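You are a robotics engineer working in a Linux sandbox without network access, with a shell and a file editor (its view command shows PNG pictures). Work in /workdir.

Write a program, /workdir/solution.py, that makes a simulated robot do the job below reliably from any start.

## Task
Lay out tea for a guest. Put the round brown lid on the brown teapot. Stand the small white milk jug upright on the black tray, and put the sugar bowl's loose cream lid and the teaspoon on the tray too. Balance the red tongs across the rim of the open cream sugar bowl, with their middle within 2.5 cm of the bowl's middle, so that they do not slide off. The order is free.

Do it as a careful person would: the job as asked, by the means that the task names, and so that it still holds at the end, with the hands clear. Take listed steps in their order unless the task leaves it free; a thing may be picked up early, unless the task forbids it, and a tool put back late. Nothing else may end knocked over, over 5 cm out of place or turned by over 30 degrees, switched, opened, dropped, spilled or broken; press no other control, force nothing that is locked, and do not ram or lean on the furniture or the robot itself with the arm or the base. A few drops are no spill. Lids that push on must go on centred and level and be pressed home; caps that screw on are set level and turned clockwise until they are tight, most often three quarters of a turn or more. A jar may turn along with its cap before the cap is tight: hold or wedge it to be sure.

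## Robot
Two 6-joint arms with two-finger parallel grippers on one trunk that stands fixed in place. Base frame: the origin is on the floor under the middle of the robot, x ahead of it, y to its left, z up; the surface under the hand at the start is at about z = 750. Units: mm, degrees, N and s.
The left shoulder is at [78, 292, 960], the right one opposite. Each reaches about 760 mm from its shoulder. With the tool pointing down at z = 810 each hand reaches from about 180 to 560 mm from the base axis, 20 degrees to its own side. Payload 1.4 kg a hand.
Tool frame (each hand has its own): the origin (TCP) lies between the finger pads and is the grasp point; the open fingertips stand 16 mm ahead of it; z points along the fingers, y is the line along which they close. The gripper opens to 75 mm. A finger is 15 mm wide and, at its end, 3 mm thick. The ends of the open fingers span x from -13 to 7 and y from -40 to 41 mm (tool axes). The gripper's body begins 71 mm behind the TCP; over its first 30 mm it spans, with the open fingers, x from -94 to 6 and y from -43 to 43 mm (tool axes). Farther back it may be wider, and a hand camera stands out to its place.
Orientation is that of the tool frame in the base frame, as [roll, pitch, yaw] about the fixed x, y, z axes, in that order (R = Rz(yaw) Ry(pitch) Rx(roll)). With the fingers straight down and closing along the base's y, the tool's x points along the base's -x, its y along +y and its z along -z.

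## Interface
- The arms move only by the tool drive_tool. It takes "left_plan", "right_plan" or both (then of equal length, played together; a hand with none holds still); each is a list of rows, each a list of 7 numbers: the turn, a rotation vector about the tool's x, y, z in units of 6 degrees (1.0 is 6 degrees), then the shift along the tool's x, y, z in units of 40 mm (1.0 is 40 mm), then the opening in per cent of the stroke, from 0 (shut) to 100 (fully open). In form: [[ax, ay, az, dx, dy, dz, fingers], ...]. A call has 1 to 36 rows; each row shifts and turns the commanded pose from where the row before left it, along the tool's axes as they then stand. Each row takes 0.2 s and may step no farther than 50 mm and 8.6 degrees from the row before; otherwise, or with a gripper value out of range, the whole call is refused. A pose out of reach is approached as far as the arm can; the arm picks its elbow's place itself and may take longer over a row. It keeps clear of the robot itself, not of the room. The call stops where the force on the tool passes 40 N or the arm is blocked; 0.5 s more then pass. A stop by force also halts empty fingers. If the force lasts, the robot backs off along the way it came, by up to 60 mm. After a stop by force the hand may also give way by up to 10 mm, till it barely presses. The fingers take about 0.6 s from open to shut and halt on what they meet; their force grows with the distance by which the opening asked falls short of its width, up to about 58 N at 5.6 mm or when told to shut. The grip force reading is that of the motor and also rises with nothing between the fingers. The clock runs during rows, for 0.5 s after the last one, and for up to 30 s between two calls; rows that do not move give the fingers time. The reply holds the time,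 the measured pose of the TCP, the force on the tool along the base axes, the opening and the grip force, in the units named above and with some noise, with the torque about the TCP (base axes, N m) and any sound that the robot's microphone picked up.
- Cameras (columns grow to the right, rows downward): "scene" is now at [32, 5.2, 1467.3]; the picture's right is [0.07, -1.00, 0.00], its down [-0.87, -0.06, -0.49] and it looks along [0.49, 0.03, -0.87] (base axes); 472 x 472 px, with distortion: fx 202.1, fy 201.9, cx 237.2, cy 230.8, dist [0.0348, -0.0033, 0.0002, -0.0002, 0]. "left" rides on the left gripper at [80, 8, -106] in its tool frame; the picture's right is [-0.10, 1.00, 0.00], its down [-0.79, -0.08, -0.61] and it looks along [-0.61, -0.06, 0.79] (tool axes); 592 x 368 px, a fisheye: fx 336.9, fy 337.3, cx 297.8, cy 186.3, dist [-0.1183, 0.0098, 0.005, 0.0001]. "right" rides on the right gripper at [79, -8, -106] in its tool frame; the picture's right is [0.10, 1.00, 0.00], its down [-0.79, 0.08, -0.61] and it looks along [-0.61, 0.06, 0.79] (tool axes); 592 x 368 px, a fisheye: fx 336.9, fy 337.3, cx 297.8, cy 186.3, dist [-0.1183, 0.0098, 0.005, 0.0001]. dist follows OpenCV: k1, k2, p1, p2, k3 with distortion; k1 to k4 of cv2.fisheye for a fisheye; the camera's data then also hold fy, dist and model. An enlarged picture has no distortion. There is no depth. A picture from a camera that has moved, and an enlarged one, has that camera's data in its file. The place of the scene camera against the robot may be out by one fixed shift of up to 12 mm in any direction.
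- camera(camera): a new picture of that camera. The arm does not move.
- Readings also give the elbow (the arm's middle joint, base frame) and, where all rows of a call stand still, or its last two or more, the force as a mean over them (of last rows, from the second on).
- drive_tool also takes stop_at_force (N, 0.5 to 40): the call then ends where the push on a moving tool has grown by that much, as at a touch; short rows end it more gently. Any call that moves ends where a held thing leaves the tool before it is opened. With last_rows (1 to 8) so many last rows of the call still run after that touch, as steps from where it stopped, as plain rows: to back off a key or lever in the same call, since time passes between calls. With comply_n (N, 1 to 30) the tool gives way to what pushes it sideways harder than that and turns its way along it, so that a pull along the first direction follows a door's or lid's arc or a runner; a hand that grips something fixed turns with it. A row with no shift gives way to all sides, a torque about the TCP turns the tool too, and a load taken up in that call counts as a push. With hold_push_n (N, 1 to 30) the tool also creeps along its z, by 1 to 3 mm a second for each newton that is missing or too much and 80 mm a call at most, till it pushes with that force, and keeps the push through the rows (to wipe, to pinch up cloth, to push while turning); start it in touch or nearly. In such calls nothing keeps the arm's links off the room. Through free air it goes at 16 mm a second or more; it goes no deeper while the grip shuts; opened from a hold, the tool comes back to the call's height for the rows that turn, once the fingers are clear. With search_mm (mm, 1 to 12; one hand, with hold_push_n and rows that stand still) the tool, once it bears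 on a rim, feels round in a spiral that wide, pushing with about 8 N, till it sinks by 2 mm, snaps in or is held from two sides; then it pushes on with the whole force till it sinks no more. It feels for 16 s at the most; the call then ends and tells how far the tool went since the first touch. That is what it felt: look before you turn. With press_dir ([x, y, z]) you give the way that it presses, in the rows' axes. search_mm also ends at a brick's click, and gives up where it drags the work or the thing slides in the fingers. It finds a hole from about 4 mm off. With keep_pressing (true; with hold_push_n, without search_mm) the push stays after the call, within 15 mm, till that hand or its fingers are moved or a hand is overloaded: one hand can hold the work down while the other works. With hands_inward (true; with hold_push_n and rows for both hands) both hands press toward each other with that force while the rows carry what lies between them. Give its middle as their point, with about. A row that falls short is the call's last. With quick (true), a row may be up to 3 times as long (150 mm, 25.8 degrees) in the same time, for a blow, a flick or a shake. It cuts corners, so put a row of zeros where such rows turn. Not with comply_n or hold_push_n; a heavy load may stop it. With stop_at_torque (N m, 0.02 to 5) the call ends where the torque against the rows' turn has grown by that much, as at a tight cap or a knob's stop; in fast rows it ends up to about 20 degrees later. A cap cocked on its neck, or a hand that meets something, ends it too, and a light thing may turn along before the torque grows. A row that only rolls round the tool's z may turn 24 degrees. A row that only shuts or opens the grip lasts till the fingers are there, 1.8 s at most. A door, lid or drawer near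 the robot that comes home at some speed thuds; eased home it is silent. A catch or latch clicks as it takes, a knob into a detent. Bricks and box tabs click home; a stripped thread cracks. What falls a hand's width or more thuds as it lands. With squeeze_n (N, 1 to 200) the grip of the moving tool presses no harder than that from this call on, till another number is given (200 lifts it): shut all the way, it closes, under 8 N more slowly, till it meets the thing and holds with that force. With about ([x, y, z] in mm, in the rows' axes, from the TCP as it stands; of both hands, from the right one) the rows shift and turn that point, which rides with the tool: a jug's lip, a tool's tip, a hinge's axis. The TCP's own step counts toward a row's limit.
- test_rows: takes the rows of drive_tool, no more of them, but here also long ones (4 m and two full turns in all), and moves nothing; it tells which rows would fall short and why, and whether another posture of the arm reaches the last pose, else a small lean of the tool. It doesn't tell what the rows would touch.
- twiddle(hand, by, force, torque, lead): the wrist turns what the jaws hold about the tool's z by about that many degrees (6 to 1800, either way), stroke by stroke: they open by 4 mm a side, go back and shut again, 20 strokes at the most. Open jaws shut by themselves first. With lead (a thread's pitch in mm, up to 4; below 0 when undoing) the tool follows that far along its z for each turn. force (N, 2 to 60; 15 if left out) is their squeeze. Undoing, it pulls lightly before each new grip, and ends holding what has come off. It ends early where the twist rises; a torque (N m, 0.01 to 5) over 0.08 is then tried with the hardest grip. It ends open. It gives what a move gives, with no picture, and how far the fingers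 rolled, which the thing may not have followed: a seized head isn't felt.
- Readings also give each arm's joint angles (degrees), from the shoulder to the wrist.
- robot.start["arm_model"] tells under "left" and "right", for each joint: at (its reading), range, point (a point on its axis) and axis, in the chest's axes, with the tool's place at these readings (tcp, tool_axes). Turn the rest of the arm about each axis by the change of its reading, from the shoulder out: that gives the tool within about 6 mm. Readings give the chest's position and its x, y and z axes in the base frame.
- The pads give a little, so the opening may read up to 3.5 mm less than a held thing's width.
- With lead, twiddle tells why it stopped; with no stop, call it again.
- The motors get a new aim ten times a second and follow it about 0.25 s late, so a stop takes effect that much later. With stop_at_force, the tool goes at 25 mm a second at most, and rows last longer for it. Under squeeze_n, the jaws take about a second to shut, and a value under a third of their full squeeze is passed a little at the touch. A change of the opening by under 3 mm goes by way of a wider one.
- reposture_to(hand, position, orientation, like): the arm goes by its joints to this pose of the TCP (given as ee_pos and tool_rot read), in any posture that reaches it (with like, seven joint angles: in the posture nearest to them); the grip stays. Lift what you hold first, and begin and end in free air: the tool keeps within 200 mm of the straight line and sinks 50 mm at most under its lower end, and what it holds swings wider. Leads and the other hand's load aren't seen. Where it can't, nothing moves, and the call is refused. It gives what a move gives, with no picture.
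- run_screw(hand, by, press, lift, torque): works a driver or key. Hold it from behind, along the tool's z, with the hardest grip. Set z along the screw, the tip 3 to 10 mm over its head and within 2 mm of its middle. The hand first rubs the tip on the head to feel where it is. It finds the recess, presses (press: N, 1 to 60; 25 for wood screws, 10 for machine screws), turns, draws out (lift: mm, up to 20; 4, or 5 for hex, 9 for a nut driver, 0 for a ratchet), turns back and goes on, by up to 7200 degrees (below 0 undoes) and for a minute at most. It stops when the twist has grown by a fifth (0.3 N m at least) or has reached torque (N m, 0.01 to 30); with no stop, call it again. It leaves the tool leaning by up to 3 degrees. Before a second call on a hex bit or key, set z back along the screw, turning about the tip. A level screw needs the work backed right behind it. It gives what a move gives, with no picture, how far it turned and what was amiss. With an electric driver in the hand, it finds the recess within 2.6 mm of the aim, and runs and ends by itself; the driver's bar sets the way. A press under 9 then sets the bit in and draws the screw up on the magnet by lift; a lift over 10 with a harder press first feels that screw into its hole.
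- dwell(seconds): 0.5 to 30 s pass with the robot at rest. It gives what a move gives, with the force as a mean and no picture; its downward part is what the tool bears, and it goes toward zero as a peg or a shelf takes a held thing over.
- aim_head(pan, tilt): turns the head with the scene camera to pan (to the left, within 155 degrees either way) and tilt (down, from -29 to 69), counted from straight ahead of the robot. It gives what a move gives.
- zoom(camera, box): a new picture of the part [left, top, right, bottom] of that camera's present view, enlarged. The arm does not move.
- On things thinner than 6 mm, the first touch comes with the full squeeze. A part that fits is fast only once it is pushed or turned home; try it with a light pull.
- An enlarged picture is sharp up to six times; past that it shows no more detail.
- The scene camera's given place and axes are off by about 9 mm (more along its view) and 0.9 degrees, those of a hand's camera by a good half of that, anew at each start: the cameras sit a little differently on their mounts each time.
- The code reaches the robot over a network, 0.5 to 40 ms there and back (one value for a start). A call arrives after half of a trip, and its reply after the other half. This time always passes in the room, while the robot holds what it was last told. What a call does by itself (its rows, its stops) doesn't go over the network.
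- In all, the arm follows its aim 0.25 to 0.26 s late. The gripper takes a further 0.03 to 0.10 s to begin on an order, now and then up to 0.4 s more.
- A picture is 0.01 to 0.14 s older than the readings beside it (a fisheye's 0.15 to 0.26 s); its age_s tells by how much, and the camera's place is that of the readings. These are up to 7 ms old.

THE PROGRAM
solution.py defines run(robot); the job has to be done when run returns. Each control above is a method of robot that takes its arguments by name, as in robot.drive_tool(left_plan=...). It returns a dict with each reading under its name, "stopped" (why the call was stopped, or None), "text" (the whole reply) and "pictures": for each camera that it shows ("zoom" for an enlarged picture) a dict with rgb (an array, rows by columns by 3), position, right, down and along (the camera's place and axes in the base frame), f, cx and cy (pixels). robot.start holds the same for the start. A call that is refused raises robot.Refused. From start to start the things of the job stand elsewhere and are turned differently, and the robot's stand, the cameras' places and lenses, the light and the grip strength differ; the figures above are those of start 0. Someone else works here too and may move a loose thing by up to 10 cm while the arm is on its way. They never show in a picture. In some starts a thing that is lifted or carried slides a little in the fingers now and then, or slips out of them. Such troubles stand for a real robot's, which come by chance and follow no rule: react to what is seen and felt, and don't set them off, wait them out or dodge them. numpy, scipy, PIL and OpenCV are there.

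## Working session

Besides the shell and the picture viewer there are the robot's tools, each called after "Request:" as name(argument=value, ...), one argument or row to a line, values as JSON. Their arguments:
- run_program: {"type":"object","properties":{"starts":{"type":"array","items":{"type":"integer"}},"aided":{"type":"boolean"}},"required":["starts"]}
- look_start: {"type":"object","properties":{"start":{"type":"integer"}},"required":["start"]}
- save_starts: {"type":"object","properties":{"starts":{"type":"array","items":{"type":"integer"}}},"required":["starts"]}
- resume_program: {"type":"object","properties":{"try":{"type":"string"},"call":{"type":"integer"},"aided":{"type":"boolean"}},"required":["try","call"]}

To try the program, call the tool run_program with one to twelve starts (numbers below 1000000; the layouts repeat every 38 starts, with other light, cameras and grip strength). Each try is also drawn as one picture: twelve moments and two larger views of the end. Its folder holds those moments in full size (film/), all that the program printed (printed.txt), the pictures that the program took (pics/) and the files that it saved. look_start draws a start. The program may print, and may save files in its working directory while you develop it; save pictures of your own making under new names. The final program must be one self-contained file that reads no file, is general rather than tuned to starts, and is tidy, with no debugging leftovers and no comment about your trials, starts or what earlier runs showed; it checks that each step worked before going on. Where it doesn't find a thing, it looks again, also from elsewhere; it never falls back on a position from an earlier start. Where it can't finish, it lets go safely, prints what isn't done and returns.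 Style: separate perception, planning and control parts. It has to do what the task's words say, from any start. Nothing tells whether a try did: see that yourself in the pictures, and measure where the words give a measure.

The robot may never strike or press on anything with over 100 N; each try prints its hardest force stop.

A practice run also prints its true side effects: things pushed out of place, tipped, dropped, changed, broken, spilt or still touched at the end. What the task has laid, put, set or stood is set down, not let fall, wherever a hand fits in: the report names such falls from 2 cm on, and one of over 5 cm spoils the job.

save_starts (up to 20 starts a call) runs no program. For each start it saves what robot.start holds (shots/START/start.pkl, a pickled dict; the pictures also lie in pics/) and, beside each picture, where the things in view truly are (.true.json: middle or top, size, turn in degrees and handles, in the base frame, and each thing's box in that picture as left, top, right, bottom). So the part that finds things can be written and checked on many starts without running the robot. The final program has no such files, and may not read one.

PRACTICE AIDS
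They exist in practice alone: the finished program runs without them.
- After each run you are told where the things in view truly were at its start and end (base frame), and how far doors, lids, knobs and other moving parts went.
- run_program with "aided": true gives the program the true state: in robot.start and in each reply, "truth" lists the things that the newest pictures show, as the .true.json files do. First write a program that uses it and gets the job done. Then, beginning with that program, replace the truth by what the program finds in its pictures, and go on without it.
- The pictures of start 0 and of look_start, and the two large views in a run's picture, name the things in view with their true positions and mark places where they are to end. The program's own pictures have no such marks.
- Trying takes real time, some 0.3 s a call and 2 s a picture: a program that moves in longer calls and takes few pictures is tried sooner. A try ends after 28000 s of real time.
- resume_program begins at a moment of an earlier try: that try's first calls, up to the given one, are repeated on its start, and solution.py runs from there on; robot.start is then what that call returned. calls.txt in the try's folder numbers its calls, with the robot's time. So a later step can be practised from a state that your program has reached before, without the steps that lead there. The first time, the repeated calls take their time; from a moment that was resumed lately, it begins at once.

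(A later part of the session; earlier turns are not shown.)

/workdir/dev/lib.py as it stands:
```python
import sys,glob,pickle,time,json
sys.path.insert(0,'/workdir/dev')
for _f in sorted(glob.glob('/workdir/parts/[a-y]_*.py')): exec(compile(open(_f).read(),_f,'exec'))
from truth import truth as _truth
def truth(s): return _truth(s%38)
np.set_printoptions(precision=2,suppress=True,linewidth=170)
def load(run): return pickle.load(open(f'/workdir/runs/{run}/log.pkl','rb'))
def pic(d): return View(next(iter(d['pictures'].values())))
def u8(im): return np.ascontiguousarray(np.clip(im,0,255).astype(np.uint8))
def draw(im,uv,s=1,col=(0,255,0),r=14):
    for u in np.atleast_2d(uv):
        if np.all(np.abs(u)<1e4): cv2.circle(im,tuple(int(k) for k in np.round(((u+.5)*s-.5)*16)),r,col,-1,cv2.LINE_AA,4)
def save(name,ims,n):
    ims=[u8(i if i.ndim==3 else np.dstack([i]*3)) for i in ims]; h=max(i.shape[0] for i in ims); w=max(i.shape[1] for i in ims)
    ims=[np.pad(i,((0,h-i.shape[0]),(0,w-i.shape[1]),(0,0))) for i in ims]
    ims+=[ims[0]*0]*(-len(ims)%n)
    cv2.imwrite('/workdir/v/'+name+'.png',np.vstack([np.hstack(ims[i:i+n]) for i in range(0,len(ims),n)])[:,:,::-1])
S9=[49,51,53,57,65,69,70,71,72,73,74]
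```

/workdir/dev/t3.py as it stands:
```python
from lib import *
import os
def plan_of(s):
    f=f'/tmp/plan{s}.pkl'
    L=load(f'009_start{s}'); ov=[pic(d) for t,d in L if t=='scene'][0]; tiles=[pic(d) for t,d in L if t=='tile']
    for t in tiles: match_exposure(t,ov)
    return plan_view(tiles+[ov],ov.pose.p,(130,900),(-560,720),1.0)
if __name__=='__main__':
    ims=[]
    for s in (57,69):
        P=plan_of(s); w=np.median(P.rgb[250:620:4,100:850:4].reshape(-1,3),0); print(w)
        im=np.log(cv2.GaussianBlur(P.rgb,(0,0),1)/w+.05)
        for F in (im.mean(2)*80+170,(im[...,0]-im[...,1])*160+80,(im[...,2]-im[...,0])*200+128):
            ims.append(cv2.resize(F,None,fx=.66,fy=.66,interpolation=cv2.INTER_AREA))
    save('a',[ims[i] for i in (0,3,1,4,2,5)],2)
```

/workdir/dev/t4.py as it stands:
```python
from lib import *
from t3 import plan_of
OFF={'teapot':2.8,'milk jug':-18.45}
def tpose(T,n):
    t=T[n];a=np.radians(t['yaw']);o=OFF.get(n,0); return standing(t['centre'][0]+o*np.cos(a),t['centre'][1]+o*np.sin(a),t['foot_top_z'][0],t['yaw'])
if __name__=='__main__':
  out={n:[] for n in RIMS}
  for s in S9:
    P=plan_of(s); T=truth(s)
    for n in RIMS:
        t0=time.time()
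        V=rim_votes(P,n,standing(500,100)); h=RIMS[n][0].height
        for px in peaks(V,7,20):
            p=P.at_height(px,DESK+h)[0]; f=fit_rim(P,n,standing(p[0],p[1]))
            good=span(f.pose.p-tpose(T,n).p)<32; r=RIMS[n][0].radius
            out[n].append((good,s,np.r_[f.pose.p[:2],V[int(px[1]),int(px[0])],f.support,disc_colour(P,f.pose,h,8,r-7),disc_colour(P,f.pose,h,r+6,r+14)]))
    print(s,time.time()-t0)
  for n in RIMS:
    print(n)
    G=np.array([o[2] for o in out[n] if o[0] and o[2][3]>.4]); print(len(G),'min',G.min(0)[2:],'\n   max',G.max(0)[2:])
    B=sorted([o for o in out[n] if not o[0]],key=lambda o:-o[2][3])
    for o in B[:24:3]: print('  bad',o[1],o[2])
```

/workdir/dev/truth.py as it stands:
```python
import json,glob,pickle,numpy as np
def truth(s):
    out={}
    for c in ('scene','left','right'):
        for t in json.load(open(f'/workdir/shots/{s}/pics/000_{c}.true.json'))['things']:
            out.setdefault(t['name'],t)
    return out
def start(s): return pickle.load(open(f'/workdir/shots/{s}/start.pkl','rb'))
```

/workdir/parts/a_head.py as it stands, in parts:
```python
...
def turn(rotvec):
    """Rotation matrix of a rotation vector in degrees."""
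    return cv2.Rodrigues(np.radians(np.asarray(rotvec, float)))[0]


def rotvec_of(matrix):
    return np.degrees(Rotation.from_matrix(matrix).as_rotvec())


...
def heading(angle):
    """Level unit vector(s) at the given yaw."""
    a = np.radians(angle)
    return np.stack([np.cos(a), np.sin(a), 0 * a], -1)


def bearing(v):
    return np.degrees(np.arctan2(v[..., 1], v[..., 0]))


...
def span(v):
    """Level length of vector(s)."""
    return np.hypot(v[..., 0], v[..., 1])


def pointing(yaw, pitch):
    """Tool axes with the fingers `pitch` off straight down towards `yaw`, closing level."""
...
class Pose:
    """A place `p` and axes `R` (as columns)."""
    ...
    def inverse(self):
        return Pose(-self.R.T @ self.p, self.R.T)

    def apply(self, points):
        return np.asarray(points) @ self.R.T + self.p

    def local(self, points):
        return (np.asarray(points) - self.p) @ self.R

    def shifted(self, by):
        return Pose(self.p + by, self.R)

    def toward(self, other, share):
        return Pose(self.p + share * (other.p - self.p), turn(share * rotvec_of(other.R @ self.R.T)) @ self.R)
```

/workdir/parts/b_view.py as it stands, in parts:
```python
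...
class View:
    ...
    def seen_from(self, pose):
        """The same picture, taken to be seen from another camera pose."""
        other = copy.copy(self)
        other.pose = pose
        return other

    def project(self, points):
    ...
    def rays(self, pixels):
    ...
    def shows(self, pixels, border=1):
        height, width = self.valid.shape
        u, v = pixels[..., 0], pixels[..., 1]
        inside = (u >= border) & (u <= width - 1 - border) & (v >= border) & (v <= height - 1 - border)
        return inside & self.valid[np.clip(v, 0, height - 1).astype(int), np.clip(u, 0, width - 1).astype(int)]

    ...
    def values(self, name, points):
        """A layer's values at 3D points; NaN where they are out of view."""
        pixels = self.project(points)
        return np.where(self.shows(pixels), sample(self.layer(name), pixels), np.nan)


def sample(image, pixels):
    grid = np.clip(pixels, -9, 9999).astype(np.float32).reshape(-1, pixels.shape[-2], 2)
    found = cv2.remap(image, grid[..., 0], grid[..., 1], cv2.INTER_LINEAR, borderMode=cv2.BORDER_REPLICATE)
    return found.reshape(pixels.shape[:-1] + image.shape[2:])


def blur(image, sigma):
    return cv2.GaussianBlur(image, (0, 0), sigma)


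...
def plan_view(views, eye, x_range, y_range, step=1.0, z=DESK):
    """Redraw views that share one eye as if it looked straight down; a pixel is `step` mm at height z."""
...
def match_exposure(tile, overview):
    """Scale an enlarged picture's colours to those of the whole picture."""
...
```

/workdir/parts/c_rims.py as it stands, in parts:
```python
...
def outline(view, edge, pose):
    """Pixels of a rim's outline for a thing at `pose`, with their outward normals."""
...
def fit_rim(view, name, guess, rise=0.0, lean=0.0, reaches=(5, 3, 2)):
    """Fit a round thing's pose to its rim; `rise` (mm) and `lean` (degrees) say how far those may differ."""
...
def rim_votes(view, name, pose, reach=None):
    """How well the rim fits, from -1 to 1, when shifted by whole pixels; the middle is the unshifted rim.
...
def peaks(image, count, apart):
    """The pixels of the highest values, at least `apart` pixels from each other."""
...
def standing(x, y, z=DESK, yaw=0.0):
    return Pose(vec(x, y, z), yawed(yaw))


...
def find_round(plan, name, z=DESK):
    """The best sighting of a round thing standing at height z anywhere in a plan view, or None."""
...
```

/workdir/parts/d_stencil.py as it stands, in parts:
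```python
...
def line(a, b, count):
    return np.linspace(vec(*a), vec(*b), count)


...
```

```bash
cd /workdir; cat > parts/a_kin.py <<'EOF'


# ---- The arms: joints are base, shoulder, elbow, wrist pitch, wrist side and roll ----

SHOULDERS = {'left': vec(60, 300, 960), 'right': vec(60, -300, 960)}
SHOULDER_OUT, UPPER_ARM, FOREARM, WRIST_LINK = 20.0, 264.0, vec(245, 60), 74.0
WRIST_TO_TCP = vec(44, 0, 166.3)


def joints_for(hand, p, R):
    """Joint angles for TCP places and axes (any number), and by how many mm the arm could stretch further."""
    wrist = p - R @ WRIST_TO_TCP - SHOULDERS[hand]
    base = bearing(wrist)
    out, z = heading(base), R[..., 2]
    pitch = np.arctan2((z * out).sum(-1), -z[..., 2])
    side = np.arcsin(np.clip((z * heading(base + 90)).sum(-1), -1, 1))
    ahead = np.cos(pitch)[..., None] * out + np.sin(pitch)[..., None] * UP
    roll = np.arctan2(-(R[..., 1] * ahead).sum(-1), -(R[..., 0] * ahead).sum(-1))
    r, h = span(wrist) - SHOULDER_OUT - WRIST_LINK * np.sin(pitch), wrist[..., 2] + WRIST_LINK * np.cos(pitch)
    a, b, d = UPPER_ARM, np.hypot(*FOREARM), np.hypot(r, h)
    bend = np.arccos(np.clip((d * d - a * a - b * b) / (2 * a * b), -1, 1))
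    shoulder = np.arctan2(r, h) - np.arctan2(b * np.sin(bend), a + b * np.cos(bend))
    elbow = bend + np.arctan2(FOREARM[1], FOREARM[0])
    angles = [np.radians(base), shoulder, elbow, np.pi - pitch - shoulder - elbow, side, roll]
    return np.degrees(np.stack(angles, -1)), a + b - d


def pose_at(hand, joints):
    """The TCP's pose at the given joint angles."""
    base, shoulder, elbow, wrist, side, roll = joints
    slants = np.radians(np.cumsum([90, shoulder - 90, elbow, -90, 90 + wrist]))
    lengths = vec(SHOULDER_OUT, UPPER_ARM, *FOREARM, WRIST_LINK)
    R = pointing(base, 180 - shoulder - elbow - wrist) @ turn([-side, 0, 0]) @ turn([0, 0, -roll])
    return Pose(SHOULDERS[hand] + lengths @ np.sin(slants) * heading(base) + lengths @ np.cos(slants) * UP
                + R @ WRIST_TO_TCP, R)
EOF
cat > parts/e_hand.py <<'EOF'


# ---- The gripper in its own camera ----

FULL_GAP = 75.0
FINGER_APEXES = np.array([(5.7, -39.3, 16.0), (5.7, 39.3, 16.0)])
# Sections of a finger: z, least and greatest x, and thickness.
FINGER = np.array([(16, -6, 6.5, 3), (0, -21, 6.5, 7.5), (-20, -40, 6.5, 13), (-40, -68, 6.5, 19), (-62, -94, 7, 26)], float)


def finger_points(gap, sign):
    """Points along the edges of one finger, in tool axes."""
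    z = np.r_[16:-63:-6.0]
    low, high, thick = (np.interp(-z, -FINGER[:, 0], FINGER[:, i]) for i in (1, 2, 3))
    return np.concatenate([np.c_[x, sign * (gap / 2 + y + 0 * z), z] for x in (low, high) for y in (0, thick)])


def hide_gripper(view, mount, gap):
    """Mark the fingers, the gripper's body and the lens's dark corners as not valid in a hand view."""
    own = view.seen_from(mount)
    height, width = view.valid.shape
    mask = np.zeros((height, width), np.uint8)
    body = np.concatenate([line((x, -70, -62), (x, 70, -62), 9) for x in (7, -94)])
    for part in (finger_points(gap, -1), finger_points(gap, 1), body):
        cv2.fillConvexPoly(mask, cv2.convexHull(np.round(own.project(part)).astype(np.int32)), 1)
    u, v = np.meshgrid(np.arange(width), np.arange(height))
    view.valid = (cv2.dilate(mask, np.ones((7, 7))) == 0) & (np.hypot(u - view.centre[0], v - view.centre[1]) < 315)


def find_mount(views, mount):
    """The camera's place in tool axes, from where the open fingertips show in several of its pictures."""
    brightest = np.max([view.rgb.mean(2) for view in views], 0)
    own = views[0].seen_from(mount)
    across, offsets = [], []
    for apex in FINGER_APEXES:
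        corner = own.project(apex) - 36
        grid = corner + np.stack(np.meshgrid(np.arange(0, 72, 0.25), np.arange(0, 84, 0.25)), -1)
        patch = sample(brightest, grid)
        dark = patch < (np.percentile(patch, 4) + np.percentile(patch, 70)) / 2
        labels = cv2.connectedComponents(dark.astype(np.uint8))[1]
        finger = labels == np.argmax(np.bincount(labels[-1][dark[-1]], minlength=2))
        top = np.argmax(finger.any(1))
        ray = own.rays(vec(grid[top:top + 4][finger[top:top + 4]][:, 0].mean(), grid[top, 0, 1]))[0]
        across.append(np.eye(3) - np.outer(ray, ray))
        offsets.append(across[-1] @ apex)
    place = np.linalg.lstsq(np.concatenate(across), np.concatenate(offsets), rcond=None)[0]
    miss = np.linalg.norm(np.concatenate(across) @ place - np.concatenate(offsets))
    return Pose(place, mount.R) if miss < 2.0 and np.linalg.norm(place - mount.p) < 16 else None
EOF
cat > parts/f_calib.py <<'EOF'


# ======================================================================================
# Calibration
# ======================================================================================

# An arm's errors: six joint zeros, sag at shoulder, elbow and wrist, and the camera's turn on its mount.
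ARM_MEAN = vec(0, 0, 0, 0, 0, 0, 0, 0, 0, 0, 0, 0)
ARM_SPREAD = vec(1.5, 1.5, 1.5, 2.5, 2.5, 4, 0.5, 0.5, 1.0, 0.5, 0.5, 0.5)
HEAD_SPREAD = vec(12, 12, 15, 1, 1, 1)
PLAY = 0.25


@dataclass
class ArmModel:
    """Maps the motors' reading of a hand's pose to where the hand truly is, and back."""
    hand: str
    mount: Pose = None
    errors: np.ndarray = field(default_factory=ARM_MEAN.copy)

    def true(self, reading):
        joints = joints_for(self.hand, reading.p, reading.R)[0]
        levers = np.sin(np.radians(np.cumsum(joints[1:4]))) * [UPPER_ARM, FOREARM[0], 150]
        sag = self.errors[6:9] * np.cumsum(levers[::-1])[::-1] / [400, 300, 100]
        return pose_at(self.hand, joints + self.errors[:6] + np.r_[0, sag, 0, 0])

    def reading_for(self, true):
        reading = true
        for _ in range(5):
            reached = self.true(reading)
            reading = Pose(reading.p + true.p - reached.p, true.R @ reached.R.T @ reading.R)
        return reading

    def camera(self, reading):
        tips, R = FINGER_APEXES.mean(0), turn(self.errors[9:])
        return self.true(reading) @ Pose(tips - R @ tips, R) @ self.mount


@dataclass
class Look:
    """A hand camera's picture with the hand's reading."""
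    hand: str
    reading: Pose
    view: View


def corrected(pose, errors):
    return Pose(pose.p + errors[:3], turn(errors[3:]) @ pose.R)


def rim_centre(name, pose):
    return pose.apply(RIMS[name][0].height * UP)


def rough_turn(looks, arm, things):
    """The turn of a hand camera, in its own axes, that brings most expected rims onto rims in its pictures."""
    reach, steps = 90, np.arange(-11, 11.1, 0.7)
    turns = np.stack(np.meshgrid(steps, steps, np.arange(-8, 8.1, 2)), -1).reshape(-1, 3)
    matrices = Rotation.from_rotvec(turns, degrees=True).as_matrix()
    score = -0.002 * (turns**2).sum(1)
    for look in looks:
        view = look.view.seen_from(arm.camera(look.reading))
        for name, pose in things.items():
            centre = rim_centre(name, pose)
            if np.abs(view.project(centre) - view.centre).max() < 330 and np.linalg.norm(centre - view.pose.p) < 560:
                votes = cv2.dilate(np.maximum(rim_votes(view, name, pose, reach) - 0.3, 0), np.ones((15, 15)))
                shifts = view.project(view.pose.apply(view.pose.local(centre) @ matrices)) - view.project(centre)
                score = score + sample(np.pad(blur(votes, 3), 1), shifts + reach + 1)
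    return turns[score.argmax()]


def sight_near(view, name, guess, reach, rise=20.0, lean=0.0):
    """Find a round thing within `reach` pixels of where it is expected; None if it isn't in view."""
    centre = rim_centre(name, guess)
    if view.shows(outline(view, RIMS[name][0], guess)[0]).mean() < 0.3:
        return None
    shift = peaks(rim_votes(view, name, guess, reach), 1, 1)[0] - reach
    there = view.pose.p + view.rays(view.project(centre) + shift)[0] * np.linalg.norm(centre - view.pose.p)
    return fit_rim(view, name, guess.shifted(there - centre), rise, lean)


def miss_in_sigmas(expected, measured, focal):
    """Differences between two points in a camera's axes, scaled by how well a rim's centre is measured."""
    distance = np.linalg.norm(measured)
    along = (expected - measured) @ measured / distance
    return np.r_[(expected - measured - along * measured / distance) * focal / distance / 0.7, along / distance / 0.015]


class Calibration:
    """Corrects the head camera and both arms, so that all cameras agree on where the round things stand."""

    def __init__(self, plan, names):
        self.head = np.zeros(6)
        self.arms = {hand: ArmModel(hand) for hand in HANDS}
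        self.plan_pose = plan.pose
        self.landmarks = {name: plan.pose.local(rim_centre(name, pose)) for name, pose in names.items()}
        self.matches = []

    def things(self, head):
        camera, found = corrected(self.plan_pose, head), {}
        for name, seen in self.landmarks.items():
            ray = camera.R @ seen
            x, y, _ = camera.p + ray * (DESK + RIMS[name][0].height - camera.p[2]) / ray[2]
            found[name] = standing(x, y)
        return found

    def match(self, looks, turns, reach):
        self.matches = []
        for index, look in enumerate(looks):
            camera = self.arms[look.hand].camera(look.reading)
            view = look.view.seen_from(Pose(camera.p, camera.R @ turn(turns[look.hand])))
            for name, pose in self.things(self.head).items():
                near = np.linalg.norm(pose.p - camera.p) < 600
                seen = near and sight_near(view, name, pose, reach, lean=0.5 if reach < 15 else 4.0)
                if seen and seen.support > 0.5:
                    self.matches.append((index, name, view.pose.local(rim_centre(name, seen.pose))))

    def adjust(self, looks):
        """Least squares over all errors; each look may also have a little play of its own."""
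        def unpack(x):
            arms = {hand: replace(self.arms[hand], errors=ARM_MEAN + ARM_SPREAD * part)
                    for hand, part in zip(HANDS, np.split(x[6:6 + 2 * len(ARM_MEAN)], 2))}
            return x[:6] * HEAD_SPREAD, arms, x[6 + 2 * len(ARM_MEAN):].reshape(-1, 3) * PLAY

        def misses(x):
            head, arms, play = unpack(x)
            things = self.things(head)
            cameras = [corrected(arms[look.hand].camera(look.reading), np.r_[0, 0, 0, own])
                       for look, own in zip(looks, play)]
            return np.array([miss_in_sigmas(cameras[i].local(rim_centre(name, things[name])), seen,
                                            looks[i].view.focal[0]) for i, name, seen in self.matches]).reshape(-1, 4)

        x = np.zeros(6 + 2 * len(ARM_MEAN) + 3 * len(looks))
        for tolerance in (1000, 30, 10, 4, 3, 3):
            miss = misses(x)
            slope = np.stack([(misses(x + 0.01 * e) - miss).ravel() / 0.01 for e in np.eye(len(x))], 1)
            weight = np.repeat(1 / (1 + (miss**2).sum(1) / tolerance**2), 4)
            x -= np.linalg.solve(slope.T * weight @ slope + np.eye(len(x)), slope.T @ (weight * miss.ravel()) + x)
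        self.head, self.arms, _ = unpack(x)
        return np.linalg.norm(misses(x), axis=1)

    def solve(self, looks):
        """Returns, for each hand, how many rims in its looks agree with the result."""
        turns = {hand: rough_turn([look for look in looks if look.hand == hand], arm, self.things(self.head))
                 for hand, arm in self.arms.items()}
        for reach in (22, 12, 5):
            self.match(looks, turns, reach)
            misses = self.adjust(looks)
            turns = dict.fromkeys(HANDS, np.zeros(3))
        self.misses = misses
        agreed = [looks[match[0]].hand for match, miss in zip(self.matches, misses) if miss < 4]
        return {hand: agreed.count(hand) for hand in HANDS}
EOF
cd dev; cat > t7.py <<'EOF'
from lib import *
from t4 import tpose
def reading(d,h): return Pose(vec(*d[h+'_ee_pos']),Rotation.from_euler('xyz',d[h+'_tool_rot'],degrees=True).as_matrix())
def setup(run):
    L=load(run); ov=[pic(d) for t,d in L if t=='scene'][0]; tiles=[pic(d) for t,d in L if t=='tile']
    for t in tiles: match_exposure(t,ov)
    P=plan_view(tiles+[ov],ov.pose.p,(130,900),(-560,720),1.0)
    F={n:f.pose for n in RIMS if (f:=find_round(P,n))}
    looks=[Look(t[4:],reading(L[i-1][1],t[4:]),pic(d)) for i,(t,d) in enumerate(L) if t.startswith('cam ')]
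    C=Calibration(P,F)
    for h in HANDS:
        ls=[l for l in looks if l.hand==h]; m0=ls[0].reading.inverse()@ls[0].view.pose
        m=find_mount([l.view for l in ls[:6]],m0); C.arms[h].mount=m or m0; C.arms[h].m0=m0
        if m is None: print('no mount')
        for l in ls: hide_gripper(l.view,C.arms[h].mount,75)
    return C,looks
if __name__=='__main__':
  ims=[]
  for s in S9:
    C,looks=setup(f'009_start{s}'); T=truth(s)
    r=looks[0].reading; q=pose_at('left',joints_for('left',r.p,r.R)[0]); assert np.abs(q.p-r.p).max()<1e-6 and np.abs(q.R-r.R).max()<1e-6,(q,r)
    dm=[(a.mount.p-a.m0.p).round(1) for a in C.arms.values()]
    t0=time.time(); n=C.solve(looks)
    E=np.array([p.p-tpose(T,k).p for k,p in C.things(C.head).items()])[:,:2]
    print(s,n,len(C.misses),'med %.1f'%np.median(C.misses),'err',E.mean(0),E.std(0),*dm,'%.1fs'%(time.time()-t0))
    for a in C.arms.values(): print('     ',a.errors)
    if s in (57,72):
        for l in looks:
            v=l.view.seen_from(C.arms[l.hand].camera(l.reading)); im=u8(v.rgb+~v.valid[...,None]*vec(0,0,70))
            for k,p in C.things(C.head).items(): draw(im,outline(v,RIMS[k][0],p)[0][::2],r=8)
            ims.append(im)
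  save('a',ims,3)
EOF
python3 t7.py
```

```text
49 {'left': 11, 'right': 7} 18 med 0.8 err [9.43 8.03] [0.64 1.14] [ 3.4  3.7 -7.3] [-5.9  2.1  1.4] 1.5s
      [ 1.23 -0.49  0.45 -1.63 -0.3  -2.53 -0.05  0.07  0.39 -0.19 -0.42 -0.09]
      [-0.47  0.11  0.99 -3.65  2.63  2.22 -0.01  0.1   0.21  0.   -0.24  0.02]
51 {'left': 7, 'right': 1} 9 med 0.8 err [-11.54   5.84] [1.2  1.99] [ 3.4 -1.1  5.9] [1.8 0.9 0.8] 1.3s
      [ 1.48  0.31 -0.49  3.47 -0.19 -2.36  0.    0.08  1.61 -0.19  0.49  0.08]
      [ 0.57  0.92  0.6   0.63  1.    1.26  0.1   0.06  0.04 -0.03  0.04 -0.02]
53 {'left': 7, 'right': 5} 12 med 0.7 err [15.98 -0.29] [1.5  1.51] [-7.7 -0.5 -1.1] [-1.6 -2.8  5.7] 1.4s
      [-0.11 -0.57  0.01 -2.65  0.16 -1.24 -0.06  0.05  0.47 -0.31 -0.21 -0.04]
      [-1.12  0.16  0.43 -2.1   0.67  0.27  0.01  0.07  0.28  0.14 -0.2   0.04]
57 {'left': 9, 'right': 6} 15 med 1.0 err [19.07 -9.59] [7.16 4.35] [-0.7 -3.   1.4] [-6.6  6.6  2.8] 1.5s
      [-1.13 -0.92 -0.23 -4.41 -0.6   0.03  0.07  0.13  0.25 -0.34 -0.47 -0.02]
      [-2.41  1.09 -0.    0.45 -0.1   2.52  0.07 -0.05 -0.23 -0.15 -0.05  0.02]
65 {'left': 8, 'right': 6} 14 med 0.5 err [18.43  7.91] [1.   1.57] [ 5.1 -0.8 -3.7] [  4.7  -0.6 -14.3] 1.5s
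      [ 1.22 -0.14 -0.43 -2.57  0.13  1.08  0.04  0.    0.06 -0.16 -0.27 -0.14]
      [ 0.42 -0.95  0.69 -5.02  0.34 -1.71 -0.08  0.11  0.15  0.01 -0.54  0.05]
69 {'left': 5, 'right': 5} 10 med 0.7 err [ 0.18 10.67] [4.04 2.38] [ 7.7  6.3 -9.8] [-0.1 -3.3  1.9] 1.3s
      [ 0.82  0.21 -0.03  1.88  1.36  0.34  0.06  0.05  0.44 -0.45  0.03 -0.08]
      [ 1.13 -0.54  0.37 -2.35  0.05  1.63 -0.08  0.05  0.21  0.16 -0.25 -0.  ]
70 {'left': 7, 'right': 8} 15 med 0.8 err [-8.63  1.57] [0.5  0.41] [0.4 0.1 0. ] [0.2 1.  3.9] 1.5s
      [ 1.3  -0.09  0.52  2.8  -1.71  3.37 -0.05  0.01 -0.09  0.12 -0.05 -0.08]
      [ 0.03 -0.07  1.29  0.8  -0.45  2.06 -0.05  0.12  0.39  0.11 -0.32 -0.02]
71 {'left': 5, 'right': 1} 6 med 0.6 err [ 0.47 -0.15] [1.64 3.74] [ 1.5  0.3 -0.9] [ 1.7 -0.2 -3.3] 1.2s
      [-0.48  0.29  0.09  1.5   1.62  1.89  0.02 -0.01  0.03 -0.16  0.17 -0.03]
      [-0.24  1.62  0.68  0.08  0.04 -0.14  0.17  0.07  0.01 -0.01  0.08  0.01]
72 {'left': 10, 'right': 5} 15 med 0.9 err [10.13 10.65] [2.97 2.98] [-0.8  0.1  5.9] [-3.9  1.2 -2. ] 1.4s
      [ 1.51 -0.34  0.09 -0.49 -0.45 -3.21 -0.09  0.02  0.48 -0.31 -0.08 -0.03]
      [-0.42 -0.28  0.86 -2.4   0.27 -3.5  -0.03  0.05 -0.28 -0.26 -0.36  0.1 ]
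73 {'left': 10, 'right': 6} 16 med 0.6 err [-4.29  5.21] [1.53 0.62] [ 5.6 -1.6 -7.7] [4.  5.7 1.6] 1.5s
      [ 0.38  0.18 -0.79  2.37  0.84 -0.24  0.11 -0.    0.22 -0.19  0.14 -0.01]
      [ 0.04  0.17  0.22 -0.05  1.57  0.08  0.03  0.05  0.27  0.   -0.14  0.02]
74 {'left': 10, 'right': 4} 14 med 1.1 err [11.83 -0.49] [0.87 0.22] [-4.5  1.5  4.9] [0.7 2.3 0.1] 1.5s
      [ 0.4   0.18 -0.52 -1.79 -0.71 -0.89  0.03 -0.04  0.25 -0.09 -0.12 -0.03]
      [-0.09  0.33  0.49 -1.3  -0.84  1.01  0.03  0.05 -0.08  0.03 -0.13 -0.01]
```

```bash
cd /workdir/dev; cat > t8.py <<'EOF'
from lib import *
from t7 import *
ims=[]
for s in S9:
    L=load(f'009_start{s}'); T={t['name']:t for t in [d for t,d in L if t=='scene'][0]['truth']}; T0=truth(s)
    print(s,np.array([vec(*T[n]['centre'])-T0[n]['centre'] for n in RIMS if n in T])[:,:2].ravel())
    looks=[Look(t[4:],reading(L[i-1][1],t[4:]),pic(d)) for i,(t,d) in enumerate(L) if t.startswith('cam ')]
    for h in HANDS:
        ls=[l for l in looks if l.hand==h]; m0=ls[0].reading.inverse()@ls[0].view.pose
        m=find_mount([l.view for l in ls],m0); B=np.max([l.view.rgb for l in ls],0)
        im=u8(cv2.resize(B[115:205,180:420],None,fx=2,fy=2,interpolation=cv2.INTER_CUBIC)*1.3); v=ls[0].view.seen_from(m)
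        for sg in (-1,1): draw(im,v.project(finger_points(75,sg))-[180,115],2,r=10)
        draw(im,v.project(FINGER_APEXES)-[180,115],2,(255,0,0)); ims.append(im)
save('b',ims[:16],4)
EOF
python3 t8.py; python3 a4.py 2>&1 | tail -8 | cut -c1-150
```

```text
49 [0. 0. 0. 0. 0. 0. 0. 0. 0. 0.]
51 [0. 0. 0. 0. 0. 0. 0. 0. 0. 0.]
53 [0. 0. 0. 0. 0. 0. 0. 0. 0. 0.]
57 [0. 0. 0. 0. 0. 0. 0. 0. 0. 0.]
65 [0. 0. 0. 0. 0. 0. 0. 0. 0. 0.]
69 [0. 0. 0. 0. 0. 0. 0. 0. 0. 0.]
70 [0. 0. 0. 0. 0. 0. 0. 0. 0. 0.]
71 [0. 0. 0. 0. 0. 0. 0. 0. 0. 0.]
72 [0. 0. 0. 0. 0. 0. 0. 0. 0. 0.]
73 [0. 0. 0. 0. 0. 0. 0. 0. 0. 0.]
74 [0. 0. 0. 0. 0. 0. 0. 0. 0. 0.]
0 left [ 0.61  0.25 -1.31  0.32  1.4  -0.29] [ 0.15  2.2  -4.98] [-0.39 -0.1  -0.04] [-0.02  0.14  0.41] med [0.7 0.7 0.4 0.8 0.7 0.6 0.6 0.5 0.5 1.1 
0 right [-0.08 11.08 -2.44  5.09  1.45 19.94] [-13.01 -53.34 -12.45] [ -2.04  -0.36 -20.84] [-0.38 -0.93  1.92] med [0.7 1.6 0.4 0.9 0.5 0.4 0.5 1.8]
3 left [ 0.5  -2.    6.69 -1.64  1.34  2.38] [-7.38  0.26  1.92] [-0.02 -0.43 -0.03] [ 0.11 -1.12  1.52] med [0.3 0.5 0.6 0.5 0.5 0.5 0.6 0.5 0.7 0.6]
3 right [-0.27 -0.42  3.33 -1.21 -1.01  2.22] [ 0.02 -6.4   0.09] [-1.56 -0.18  0.03] [ 0.04 -0.4   0.86] med [0.4 0.5 0.4 0.8 0.8 0.5 0.6 0.9]
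10 left [ 0.26 -1.69  4.99 -1.71  0.17 -2.35] [ 3.26 -5.36  0.24] [ 0.17 -0.    0.05] [ 0.1  -0.76  0.98] med [0.4 0.4 0.3 0.6 0.4 0.6 0.4 0.5 0.7 0.5
10 right [ 1.13  0.6  -1.05 -0.26  1.13 -4.65] [ 1.54 -3.48  1.13] [-0.35 -0.43  0.02] [0.01 0.03 0.66] med [0.3 0.4 0.3 2.  0.6 0.3 0.5 0.5]
17 left [ 0.65  4.63 -3.75  1.36  0.44 -4.97] [  3.52  -3.39 -17.9 ] [ 0.06 -0.52  0.09] [-0.16  0.3  -0.43] med [0.9 0.6 0.6 0.7 0.6 0.4 1.7 1.8 0.5 
17 right [ 0.37  1.39 -0.51  0.62  0.87  2.45] [ -1.61 -10.43  -2.18] [-0.75 -0.54  0.03] [-0.05 -0.01  0.4 ] med [0.5 1.3 0.7 0.7 0.5 0.5 0.5 1.1]
```

View /workdir/v/b.png

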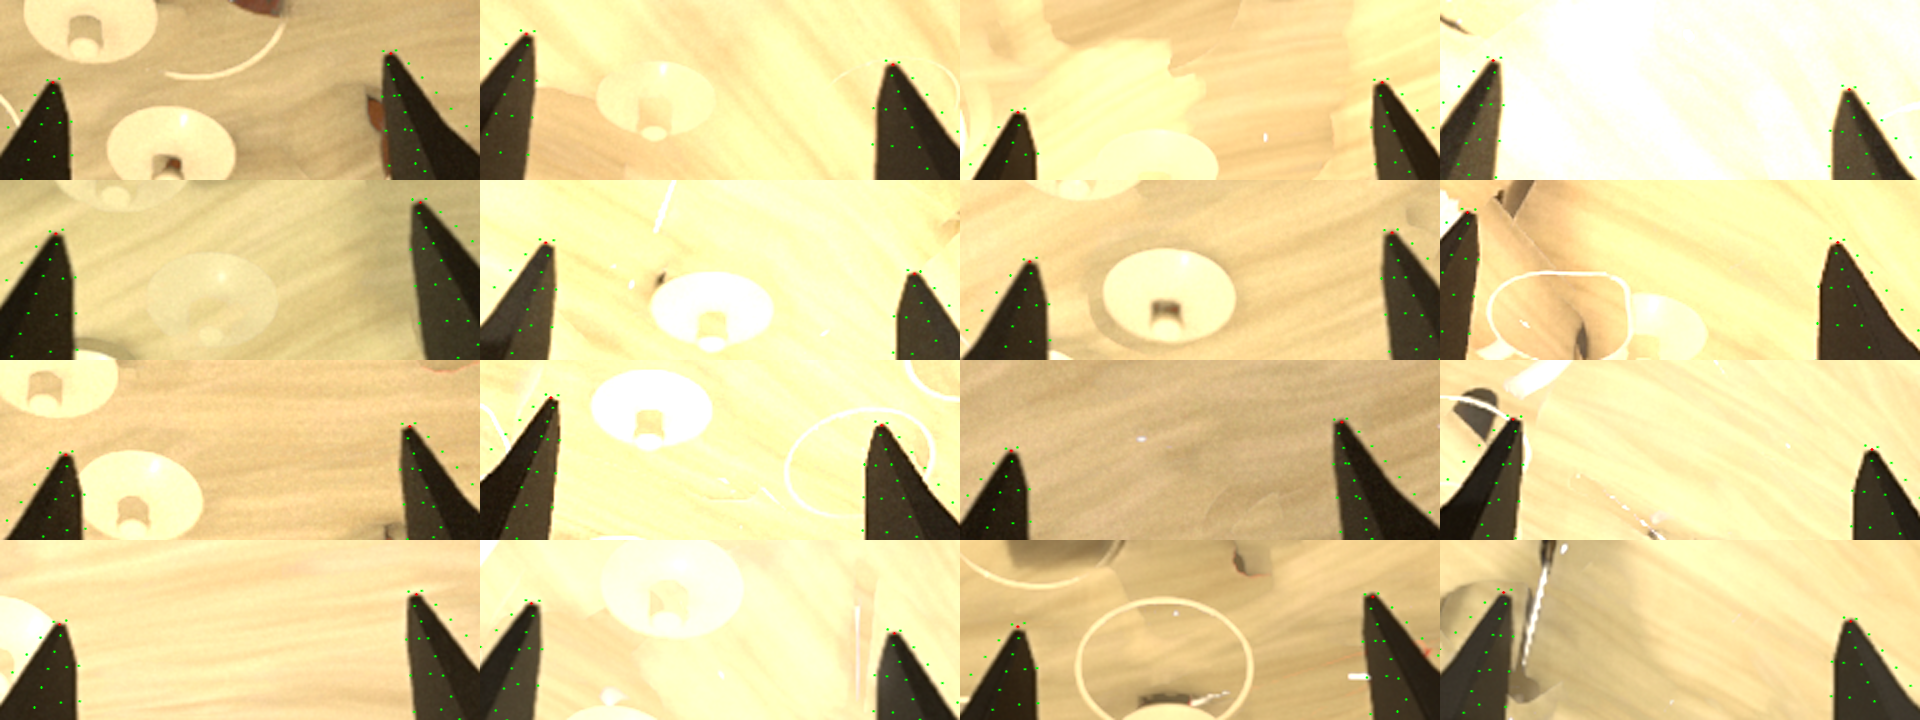

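```bash
cd /workdir/dev; cat > t9.py <<'EOF'
from lib import *
from t7 import *
import lib
for s in (0,3,10,17):
    C,looks=setup(f'005_start{s}'); T=truth(s)
    looks=[l for h in HANDS for l in [l for l in looks if l.hand==h][:14]]
    TT={k:standing(*tpose(T,k).p) for k in RIMS}
    C.things=lambda head:TT
    n=C.solve(looks)
    print(s,n,len(C.misses),'med %.1f'%np.median(C.misses))
    for a in C.arms.values(): print('     ',a.errors)
    if s==3:
        for l in looks: print(l.hand,l.reading.p,joints_for(l.hand,l.reading.p,l.reading.R)[0].round(),'pitch %.0f'%np.degrees(np.arccos(-l.reading.R[2,2])),[(k[:8],round(m,1)) for (i,k,_),m in zip(C.matches,C.misses.tolist()) if looks[i] is l])
EOF
time python3 t9.py
```

```text
0 {'left': 37, 'right': 19} 57 med 0.9
      [-0.52 -0.78  0.41 -0.15  1.46 -0.36  0.36  0.13  0.35 -0.46 -0.35 -0.15]
      [-1.18  2.52 -3.07  3.95  0.02  2.01  0.38 -0.25  1.2  -1.4   0.13  0.33]
3 {'left': 31, 'right': 18} 50 med 1.1
      [-0.52 -1.41  1.5  -1.41  1.42  2.43  0.24  0.16  0.29 -0.21 -0.45 -0.15]
      [-0.86 -0.44  1.26 -0.19  1.59 -1.83 -0.01  0.08  0.49 -0.8  -0.42  0.18]
left [377.1 299.5 951.8] [ 0. 20. 88. 72. -0.  0.] pitch 0 [('teapot l', 1.1), ('sugar bo', 0.8), ('milk jug', 1.8)]
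left [448.7 250.6 931. ] [-6. 38. 66. 76. -0.  6.] pitch 1 [('teapot l', 1.6), ('sugar bo', 0.9), ('milk jug', 2.2)]
left [452.3 250.1 906.4] [-6. 39. 70. 71. -0.  6.] pitch 1 [('teapot l', 1.5), ('sugar bo', 1.2), ('milk jug', 5.9)]
left [447.9 249.8 922.7] [-10.  38.  67.  76.  -0. -29.] pitch 1 [('teapot l', 1.0), ('sugar bo', 1.0), ('teapot', 1.0)]
left [449.7 249.6 925.7] [-3. 36. 70. 75. -0. 42.] pitch 1 [('teapot l', 1.1), ('sugar bo', 0.8)]
left [449.2 251.1 932.6] [-6. 38. 65. 77.  0.  7.] pitch 0 [('teapot l', 1.5), ('sugar bo', 1.3), ('milk jug', 3.0)]
left [449.  150.3 930.3] [-21.  46.  52.  82.   0.   1.] pitch 0 [('teapot l', 1.0), ('sugar bo', 0.7)]
left [353.  152.  927.5] [-26.  23.  88.  69.  -0.   6.] pitch 0 [('sugar bo', 0.6), ('teapot', 2.9), ('sugar bo', 1.2)]
left [546.9 199.4 951.9] [-12.  45.  47.  67.   1.   2.] pitch 20 [('sugar bo', 0.2), ('teapot', 2.0), ('milk jug', 1.1)]
left [599.4 247.4 945.4] [-6. 41. 61. 44.  3.  5.] pitch 34 [('teapot', 1.9)]
left [620.8 248.9 943.4] [-6. 33. 82. 16.  4.  4.] pitch 49 [('teapot', 2.2)]
left [621.6 248.9 910.2] [-6. 34. 89.  6.  4.  4.] pitch 51 [('teapot', 2.2)]
left [559.6 104.2 934. ] [-22.  43.  58.  49.   1.   2.] pitch 30 [('milk jug', 1.3)]
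left [452.6 248.9 927.1] [-7. 40. 63. 78.  0.  6.] pitch 0 [('teapot l', 1.2), ('sugar bo', 1.1), ('milk jug', 1.4)]
right [379.4 -98.2 952.2] [32. 34. 66. 79. -0. -2.] pitch 0 [('sugar bo', 0.7), ('sugar bo', 1.4), ('milk jug', 0.7)]
right [406.4 -50.4 942.5] [36. 50. 42. 88. -0. -1.] pitch 1 [('sugar bo', 0.5)]
right [402.6 -50.  933.5] [ 32.  46.  51.  84.   0. -37.] pitch 1 [('teapot l', 1.2), ('sugar bo', 1.0), ('sugar bo', 1.0), ('milk jug', 0.6)]
right [403.9 -51.5 933.8] [39. 47. 50. 84. -0. 35.] pitch 1 [('milk jug', 0.8)]
right [475.   -7.4 962.2] [35. 52. 34. 74.  0.  0.] pitch 20 [('teapot l', 1.7), ('sugar bo', 0.3), ('sugar bo', 1.5), ('milk jug', 0.2)]
right [535.1 -10.7 953.5] [31. 45. 52. 48. -1. -1.] pitch 35 [('teapot l', 1.4), ('sugar bo', 0.3), ('sugar bo', 1.6)]
right [575.3 -13.9 951.2] [29. 39. 71. 21.  1.  0.] pitch 49 [('teapot l', 0.7)]
right [405.4 -52.4 943.3] [36. 48. 44. 86. -0. -1.] pitch 1 [('sugar bo', 0.6)]
10 {'left': 33, 'right': 20} 53 med 0.8
      [-0.2  -1.21  1.12 -1.18 -0.09 -2.74  0.24  0.12  0.5  -0.12 -0.08 -0.15]
      [ 0.71  0.08  0.32 -0.57 -0.87  4.72  0.06 -0.02  0.52 -0.21 -0.59 -0.19]
17 {'left': 38, 'right': 19} 57 med 1.1
      [-0.43  0.61 -1.63  1.46  0.4  -5.15  0.54  0.3   0.49 -0.12  0.24 -0.05]
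      [-0.21 -0.24  0.43  0.52 -0.16 -2.16  0.25  0.12  0.33 -0.25 -0.48  0.21]
real	0m42.521s
user	0m48.310s
sys	0m0.593s
```

```bash
cd /workdir; sed -i 's/^ARM_MEAN = .*/ARM_MEAN = vec(0, 0, 0, 0, 0, 0, 0.25, 0.1, 0.5, -0.25, -0.3, 0)/; s/^ARM_SPREAD = .*/ARM_SPREAD = vec(0.9, 1.1, 1.5, 2.2, 1.3, 3.2, 0.2, 0.2, 0.35, 0.5, 0.4, 0.3)/' parts/f_calib.py; cd dev; cat > t10.py <<'EOF'
from lib import *
from t7 import reading
import re
for run in ('005_start3','005_start10','008_start10'):
    L=[d for t,d in load(run) if 'stopped' in d and t in('mv',)]
    lines=[l for l in open(f'/workdir/runs/{run}/out.txt') if l.startswith('mv')]
    prev={}; print(run)
    for d,l in list(zip(L,lines))[:17]:
        h=l.split()[1]; a=[vec(*map(float,x.split())) for x in re.findall(r'\[([-\d\. e]+)\]',l)[:3]]
        r=reading(d,h); qc=joints_for(h,a[0],turn(-a[2])@r.R)[0]; q=joints_for(h,r.p,r.R)[0]
        if h in prev: print(h[0],'dq',(qc-prev[h]).round(1),'err',(q-qc).round(2),'F',d[h+'_wrist_force'])
        prev[h]=q
EOF
python3 t10.py
```

```text
Traceback (most recent call last):
  File "/workdir/dev/t10.py", line 6, in <module>
    lines=[l for l in open(f'/workdir/runs/{run}/out.txt') if l.startswith('mv')]
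                      ~~~~^^^^^^^^^^^^^^^^^^^^^^^^^^^^^^^^
FileNotFoundError: [Errno 2] No such file or directory: '/workdir/runs/005_start3/out.txt'
```

```bash
cd /workdir; cat > parts/h_control.py <<'EOF'


# ======================================================================================
# Control
# ======================================================================================

class Arms:
    """Turns paths into drive rows and keeps track of what each hand was last told."""

    def __init__(self, robot):
        self.robot = robot
        self.state = robot.start
        self.aim = {hand: self.reading(hand) for hand in HANDS}
        self.opening = {hand: min(100.0, self.gap(hand) / FULL_GAP * 100) for hand in HANDS}

    def reading(self, hand):
        R = Rotation.from_euler('xyz', self.state[hand + '_tool_rot'], degrees=True).as_matrix()
        return Pose(vec(*self.state[hand + '_ee_pos']), R)

    def gap(self, hand):
        return self.state[hand + '_finger_gap']

    def rows(self, hand, path, step):
        rows, now = [], self.aim[hand]
        for goal in path:
            count = int(np.ceil(max(np.linalg.norm(goal.p - now.p) / step,
                                    np.linalg.norm(rotvec_of(now.R.T @ goal.R)) / min(7.5, step / 3), 1e-6)))
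            for left in range(count, 0, -1):
                after = now.toward(goal, 1 / left)
                change = now.inverse() @ after
                rows.append([*(rotvec_of(change.R) / 6).tolist(), *(change.p / 40).tolist(), self.opening[hand]])
                now = after
        return rows

    def drive(self, paths, step=40.0, **options):
        """Move hands through poses given as the motors read them. True if nothing cut the move short."""
        plans = {hand: self.rows(hand, path, step) for hand, path in paths.items()}
        length = max(map(len, plans.values()))
        for hand, rows in plans.items():
            rows += [[0.0] * 6 + [self.opening[hand]]] * (length - len(rows))
        for first in range(0, length, 36):
            self.state = self.robot.drive_tool(**{hand + '_plan': rows[first:first + 36]
                                                  for hand, rows in plans.items()}, **options)
            if self.state['stopped'] or 'short by' in self.state['text']:
                self.aim.update({hand: self.reading(hand) for hand in paths})
                return False
        self.aim.update({hand: path[-1] for hand, path in paths.items()})
        return True

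    def grip(self, hand, gap, rows=1, **options):
        self.opening[hand] = float(np.clip(gap / FULL_GAP * 100, 0, 100))
        self.drive({hand: [self.aim[hand]] * rows}, **options)

    def wait(self, seconds=0.5):
        self.state = self.robot.dwell(seconds=seconds)
EOF
cat > dev/rec.py <<'EOF'


import pickle, time, traceback
class Rec:
    def __init__(s, robot):
        s._r = robot; s.start = robot.start; s.Refused = robot.Refused; s.log = [('start', s._clean(robot.start))]; s.f = open('dbg.txt', 'w'); s.t = 0
    def _clean(s, r):
        d = {k: v for k, v in r.items() if k != 'pictures'}; d['pictures'] = {k: dict(v) for k, v in r.get('pictures', {}).items()}; return d
    def __getattr__(s, name):
        def call(**kw):
            r = getattr(s._r, name)(**kw); d = s._clean(r); d['args'] = kw; s.log.append((name, d)); s.t = r.get('time_s', s.t); return r
        return call
REC = None
def dbg(*a):
    np.set_printoptions(precision=2, suppress=True, linewidth=200)
    print('%d %.1f' % (len(REC.log) - 1, REC.t), *[round(float(x), 2) if isinstance(x, (float, np.floating)) else x for x in a], file=REC.f, flush=True)
_run = run
def run(robot):
    global REC
    REC = Rec(robot)
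    try: _run(REC)
    except Exception:
        dbg(traceback.format_exc()); print('CRASH', traceback.format_exc()[-300:])
    finally:
        pickle.dump(REC.log, open('log.pkl', 'wb'))
EOF
cat > build.sh <<'EOF'
#!/bin/bash
# usage: build.sh [experiment file]
cd /workdir
cat parts/[a-y]_*.py $1 dev/rec.py > solution.py
python3 -m py_compile solution.py
EOF
chmod +x build.sh
cat > dev/e6.py <<'EOF'

def run(robot):
    A=Arms(robot); h='left'
    A.drive({'right':[Pose(vec(220,-480,1000),pointing(-45,0))]})
    def rep(tag,prev):
        r=A.reading(h); qc=joints_for(h,A.aim[h].p,A.aim[h].R)[0]; q=joints_for(h,r.p,r.R)[0]
        dbg(tag,'dcmd',(qc-prev[0]).round(2),'moved',(q-prev[1]).round(2),'err',(q-qc).round(2),(r.p-A.aim[h].p).round(1),'F',A.state[h+'_wrist_force'],A.state['stopped'])
        return qc,q
    prev=(np.zeros(6),np.zeros(6))
    P=Pose(vec(600,300,900),pointing(0,35))
    A.drive({h:[P]}); prev=rep('go',prev)
    for j in (0,1,2,3):
        for d in (2,.25,.25,-.25,-.25,-.25,-.25,-.5,-.5,-.5,-2,2):
            q=prev[0].copy(); q[j]+=d*(2 if j==3 else 1); A.drive({h:[pose_at(h,q)]}); prev=rep('j%d'%j,prev)
        A.wait(2); prev=rep('wait',prev)
    A.drive({h:[Pose(vec(400,100,900),pointing(-30,15))]}); prev=rep('go',prev)
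    for thr in (3,6,10):
        A.drive({h:[Pose(vec(400,100,800),pointing(-30,15))]}); prev=rep('go',prev)
        A.drive({h:[Pose(vec(400,100,740),pointing(-30,15))]},step=4,stop_at_force=thr); dbg(A.state['text'][:200],A.reading(h).p); prev=rep('touch',prev)
        A.wait(); prev=rep('wait',prev)
        A.drive({h:[Pose(vec(400,100,860),pointing(-30,15))]}); prev=rep('up',prev)
    A.drive({h:[Pose(vec(400,100,795),pointing(-30,15))]}); prev=rep('go',prev)
    for k in range(14):
        A.drive({h:[A.aim[h].shifted(-3*UP)]}); dbg(A.aim[h].p[2],A.reading(h).p,A.state[h+'_wrist_force'],A.state[h+'_torque'])
EOF
./build.sh dev/e6.py; python3 -c "
import sys; sys.path.insert(0,'dev')
from truth import *
for s in range(38):
    T=truth(s); print(s,min(np.hypot(t['centre'][0]-400,t['centre'][1]-100) for n,t in T.items() if 'centre' in t and 'drawer' not in n).round(),end='; ')"
```

```text
0 127.0; 1 109.0; 2 36.0; 3 41.0; 4 62.0; 5 70.0; 6 56.0; 7 114.0; 8 90.0; 9 57.0; 10 79.0; 11 32.0; 12 104.0; 13 36.0; 14 95.0; 15 72.0; 16 29.0; 17 62.0; 18 85.0; 19 154.0; 20 112.0; 21 28.0; 22 61.0; 23 114.0; 24 121.0; 25 31.0; 26 89.0; 27 50.0; 28 70.0; 29 81.0; 30 98.0; 31 74.0; 32 60.0; 33 81.0; 34 41.0; 35 93.0; 36 88.0; 37 46.0; 
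```

Request:
run_program(
  starts=[19],
  aided=true,
)

```text
start 19: the program ran to its end; ended at 80 s after 82 calls; force stops 0; side effects: none; picture: runs/010_start19/film.png
truly, at the start (base frame, mm): teapot lid middle [532.0, 199.0, 770.0], turned -72.0 degrees; teapot middle [562.0, 456.0, 797.0], turned -94.0 degrees; milk jug middle [508.0, -10.0, 800.0], turned 0.0 degrees; tea tray top [360.0, -220.0, 755.0], turned -90.0 degrees; sugar bowl lid middle [555.0, 95.0, 768.0], turned 177.0 degrees; teaspoon middle [227.0, 86.0, 757.0], turned 111.0 degrees; tongs middle [403.0, 393.0, 765.0], turned -90.0 degrees; sugar bowl middle [310.0, 332.0, 782.0], turned -161.0 degrees; leather tray middle [360.0, -220.0, 761.0], turned -90.0 degrees; top desk drawer middle [409.0, 130.0, 613.0], slid to 0.0 (shut 0.0, open 360.0)
truly, at the end (base frame, mm): teapot lid middle [532.0, 199.0, 770.0], turned -72.0 degrees; teapot middle [562.0, 456.0, 797.0], turned -94.0 degrees; milk jug middle [508.0, -10.0, 800.0], turned 0.0 degrees; tea tray top [360.0, -220.0, 755.0], turned -90.0 degrees; sugar bowl lid middle [555.0, 95.0, 768.0], turned 177.0 degrees; teaspoon middle [227.0, 86.0, 757.0], turned 111.0 degrees; tongs middle [403.0, 393.0, 765.0], turned -90.0 degrees; sugar bowl middle [310.0, 332.0, 782.0], turned -161.0 degrees; top desk drawer middle [409.0, 130.0, 613.0], slid to 0.0 (shut 0.0, open 360.0); leather tray middle [360.0, -220.0, 761.0], turned -90.0 degrees; middle desk drawer middle [404.0, 130.0, 424.0], slid to 0.0 (shut 0.0, open 360.0); stoneware cup middle [719.0, 237.0, 785.0], turned 111.0 degrees; kettle switch middle [751.0, 49.0, 765.0], turned to 0.0 degrees (shut 0.0, open 14.0); tea bag middle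 [497.0, -460.0, 760.0]; electric kettle middle [761.0, 110.0, 824.0], turned -99.0 degrees; kettle lid middle [763.0, 126.0, 896.0], turned to 0.0 degrees (shut 0.0, open 80.0)
truly, parts that move: top desk drawer slides from 0 (shut) to 360 (open) mm: 0 at the start, 0 to 0 on the way, 0 at the end; kettle lid turns from 0 (shut) to 80 (open) degrees: 0 at the start, 0 to 0 on the way, 0 at the end; kettle switch turns from 0 (shut) to 14 (open) degrees: 0 at the start, 0 to 0 on the way, 0 at the end; middle desk drawer slides from 0 (shut) to 360 (open) mm: 0 at the start, 0 to 0 on the way, 0 at the end
```

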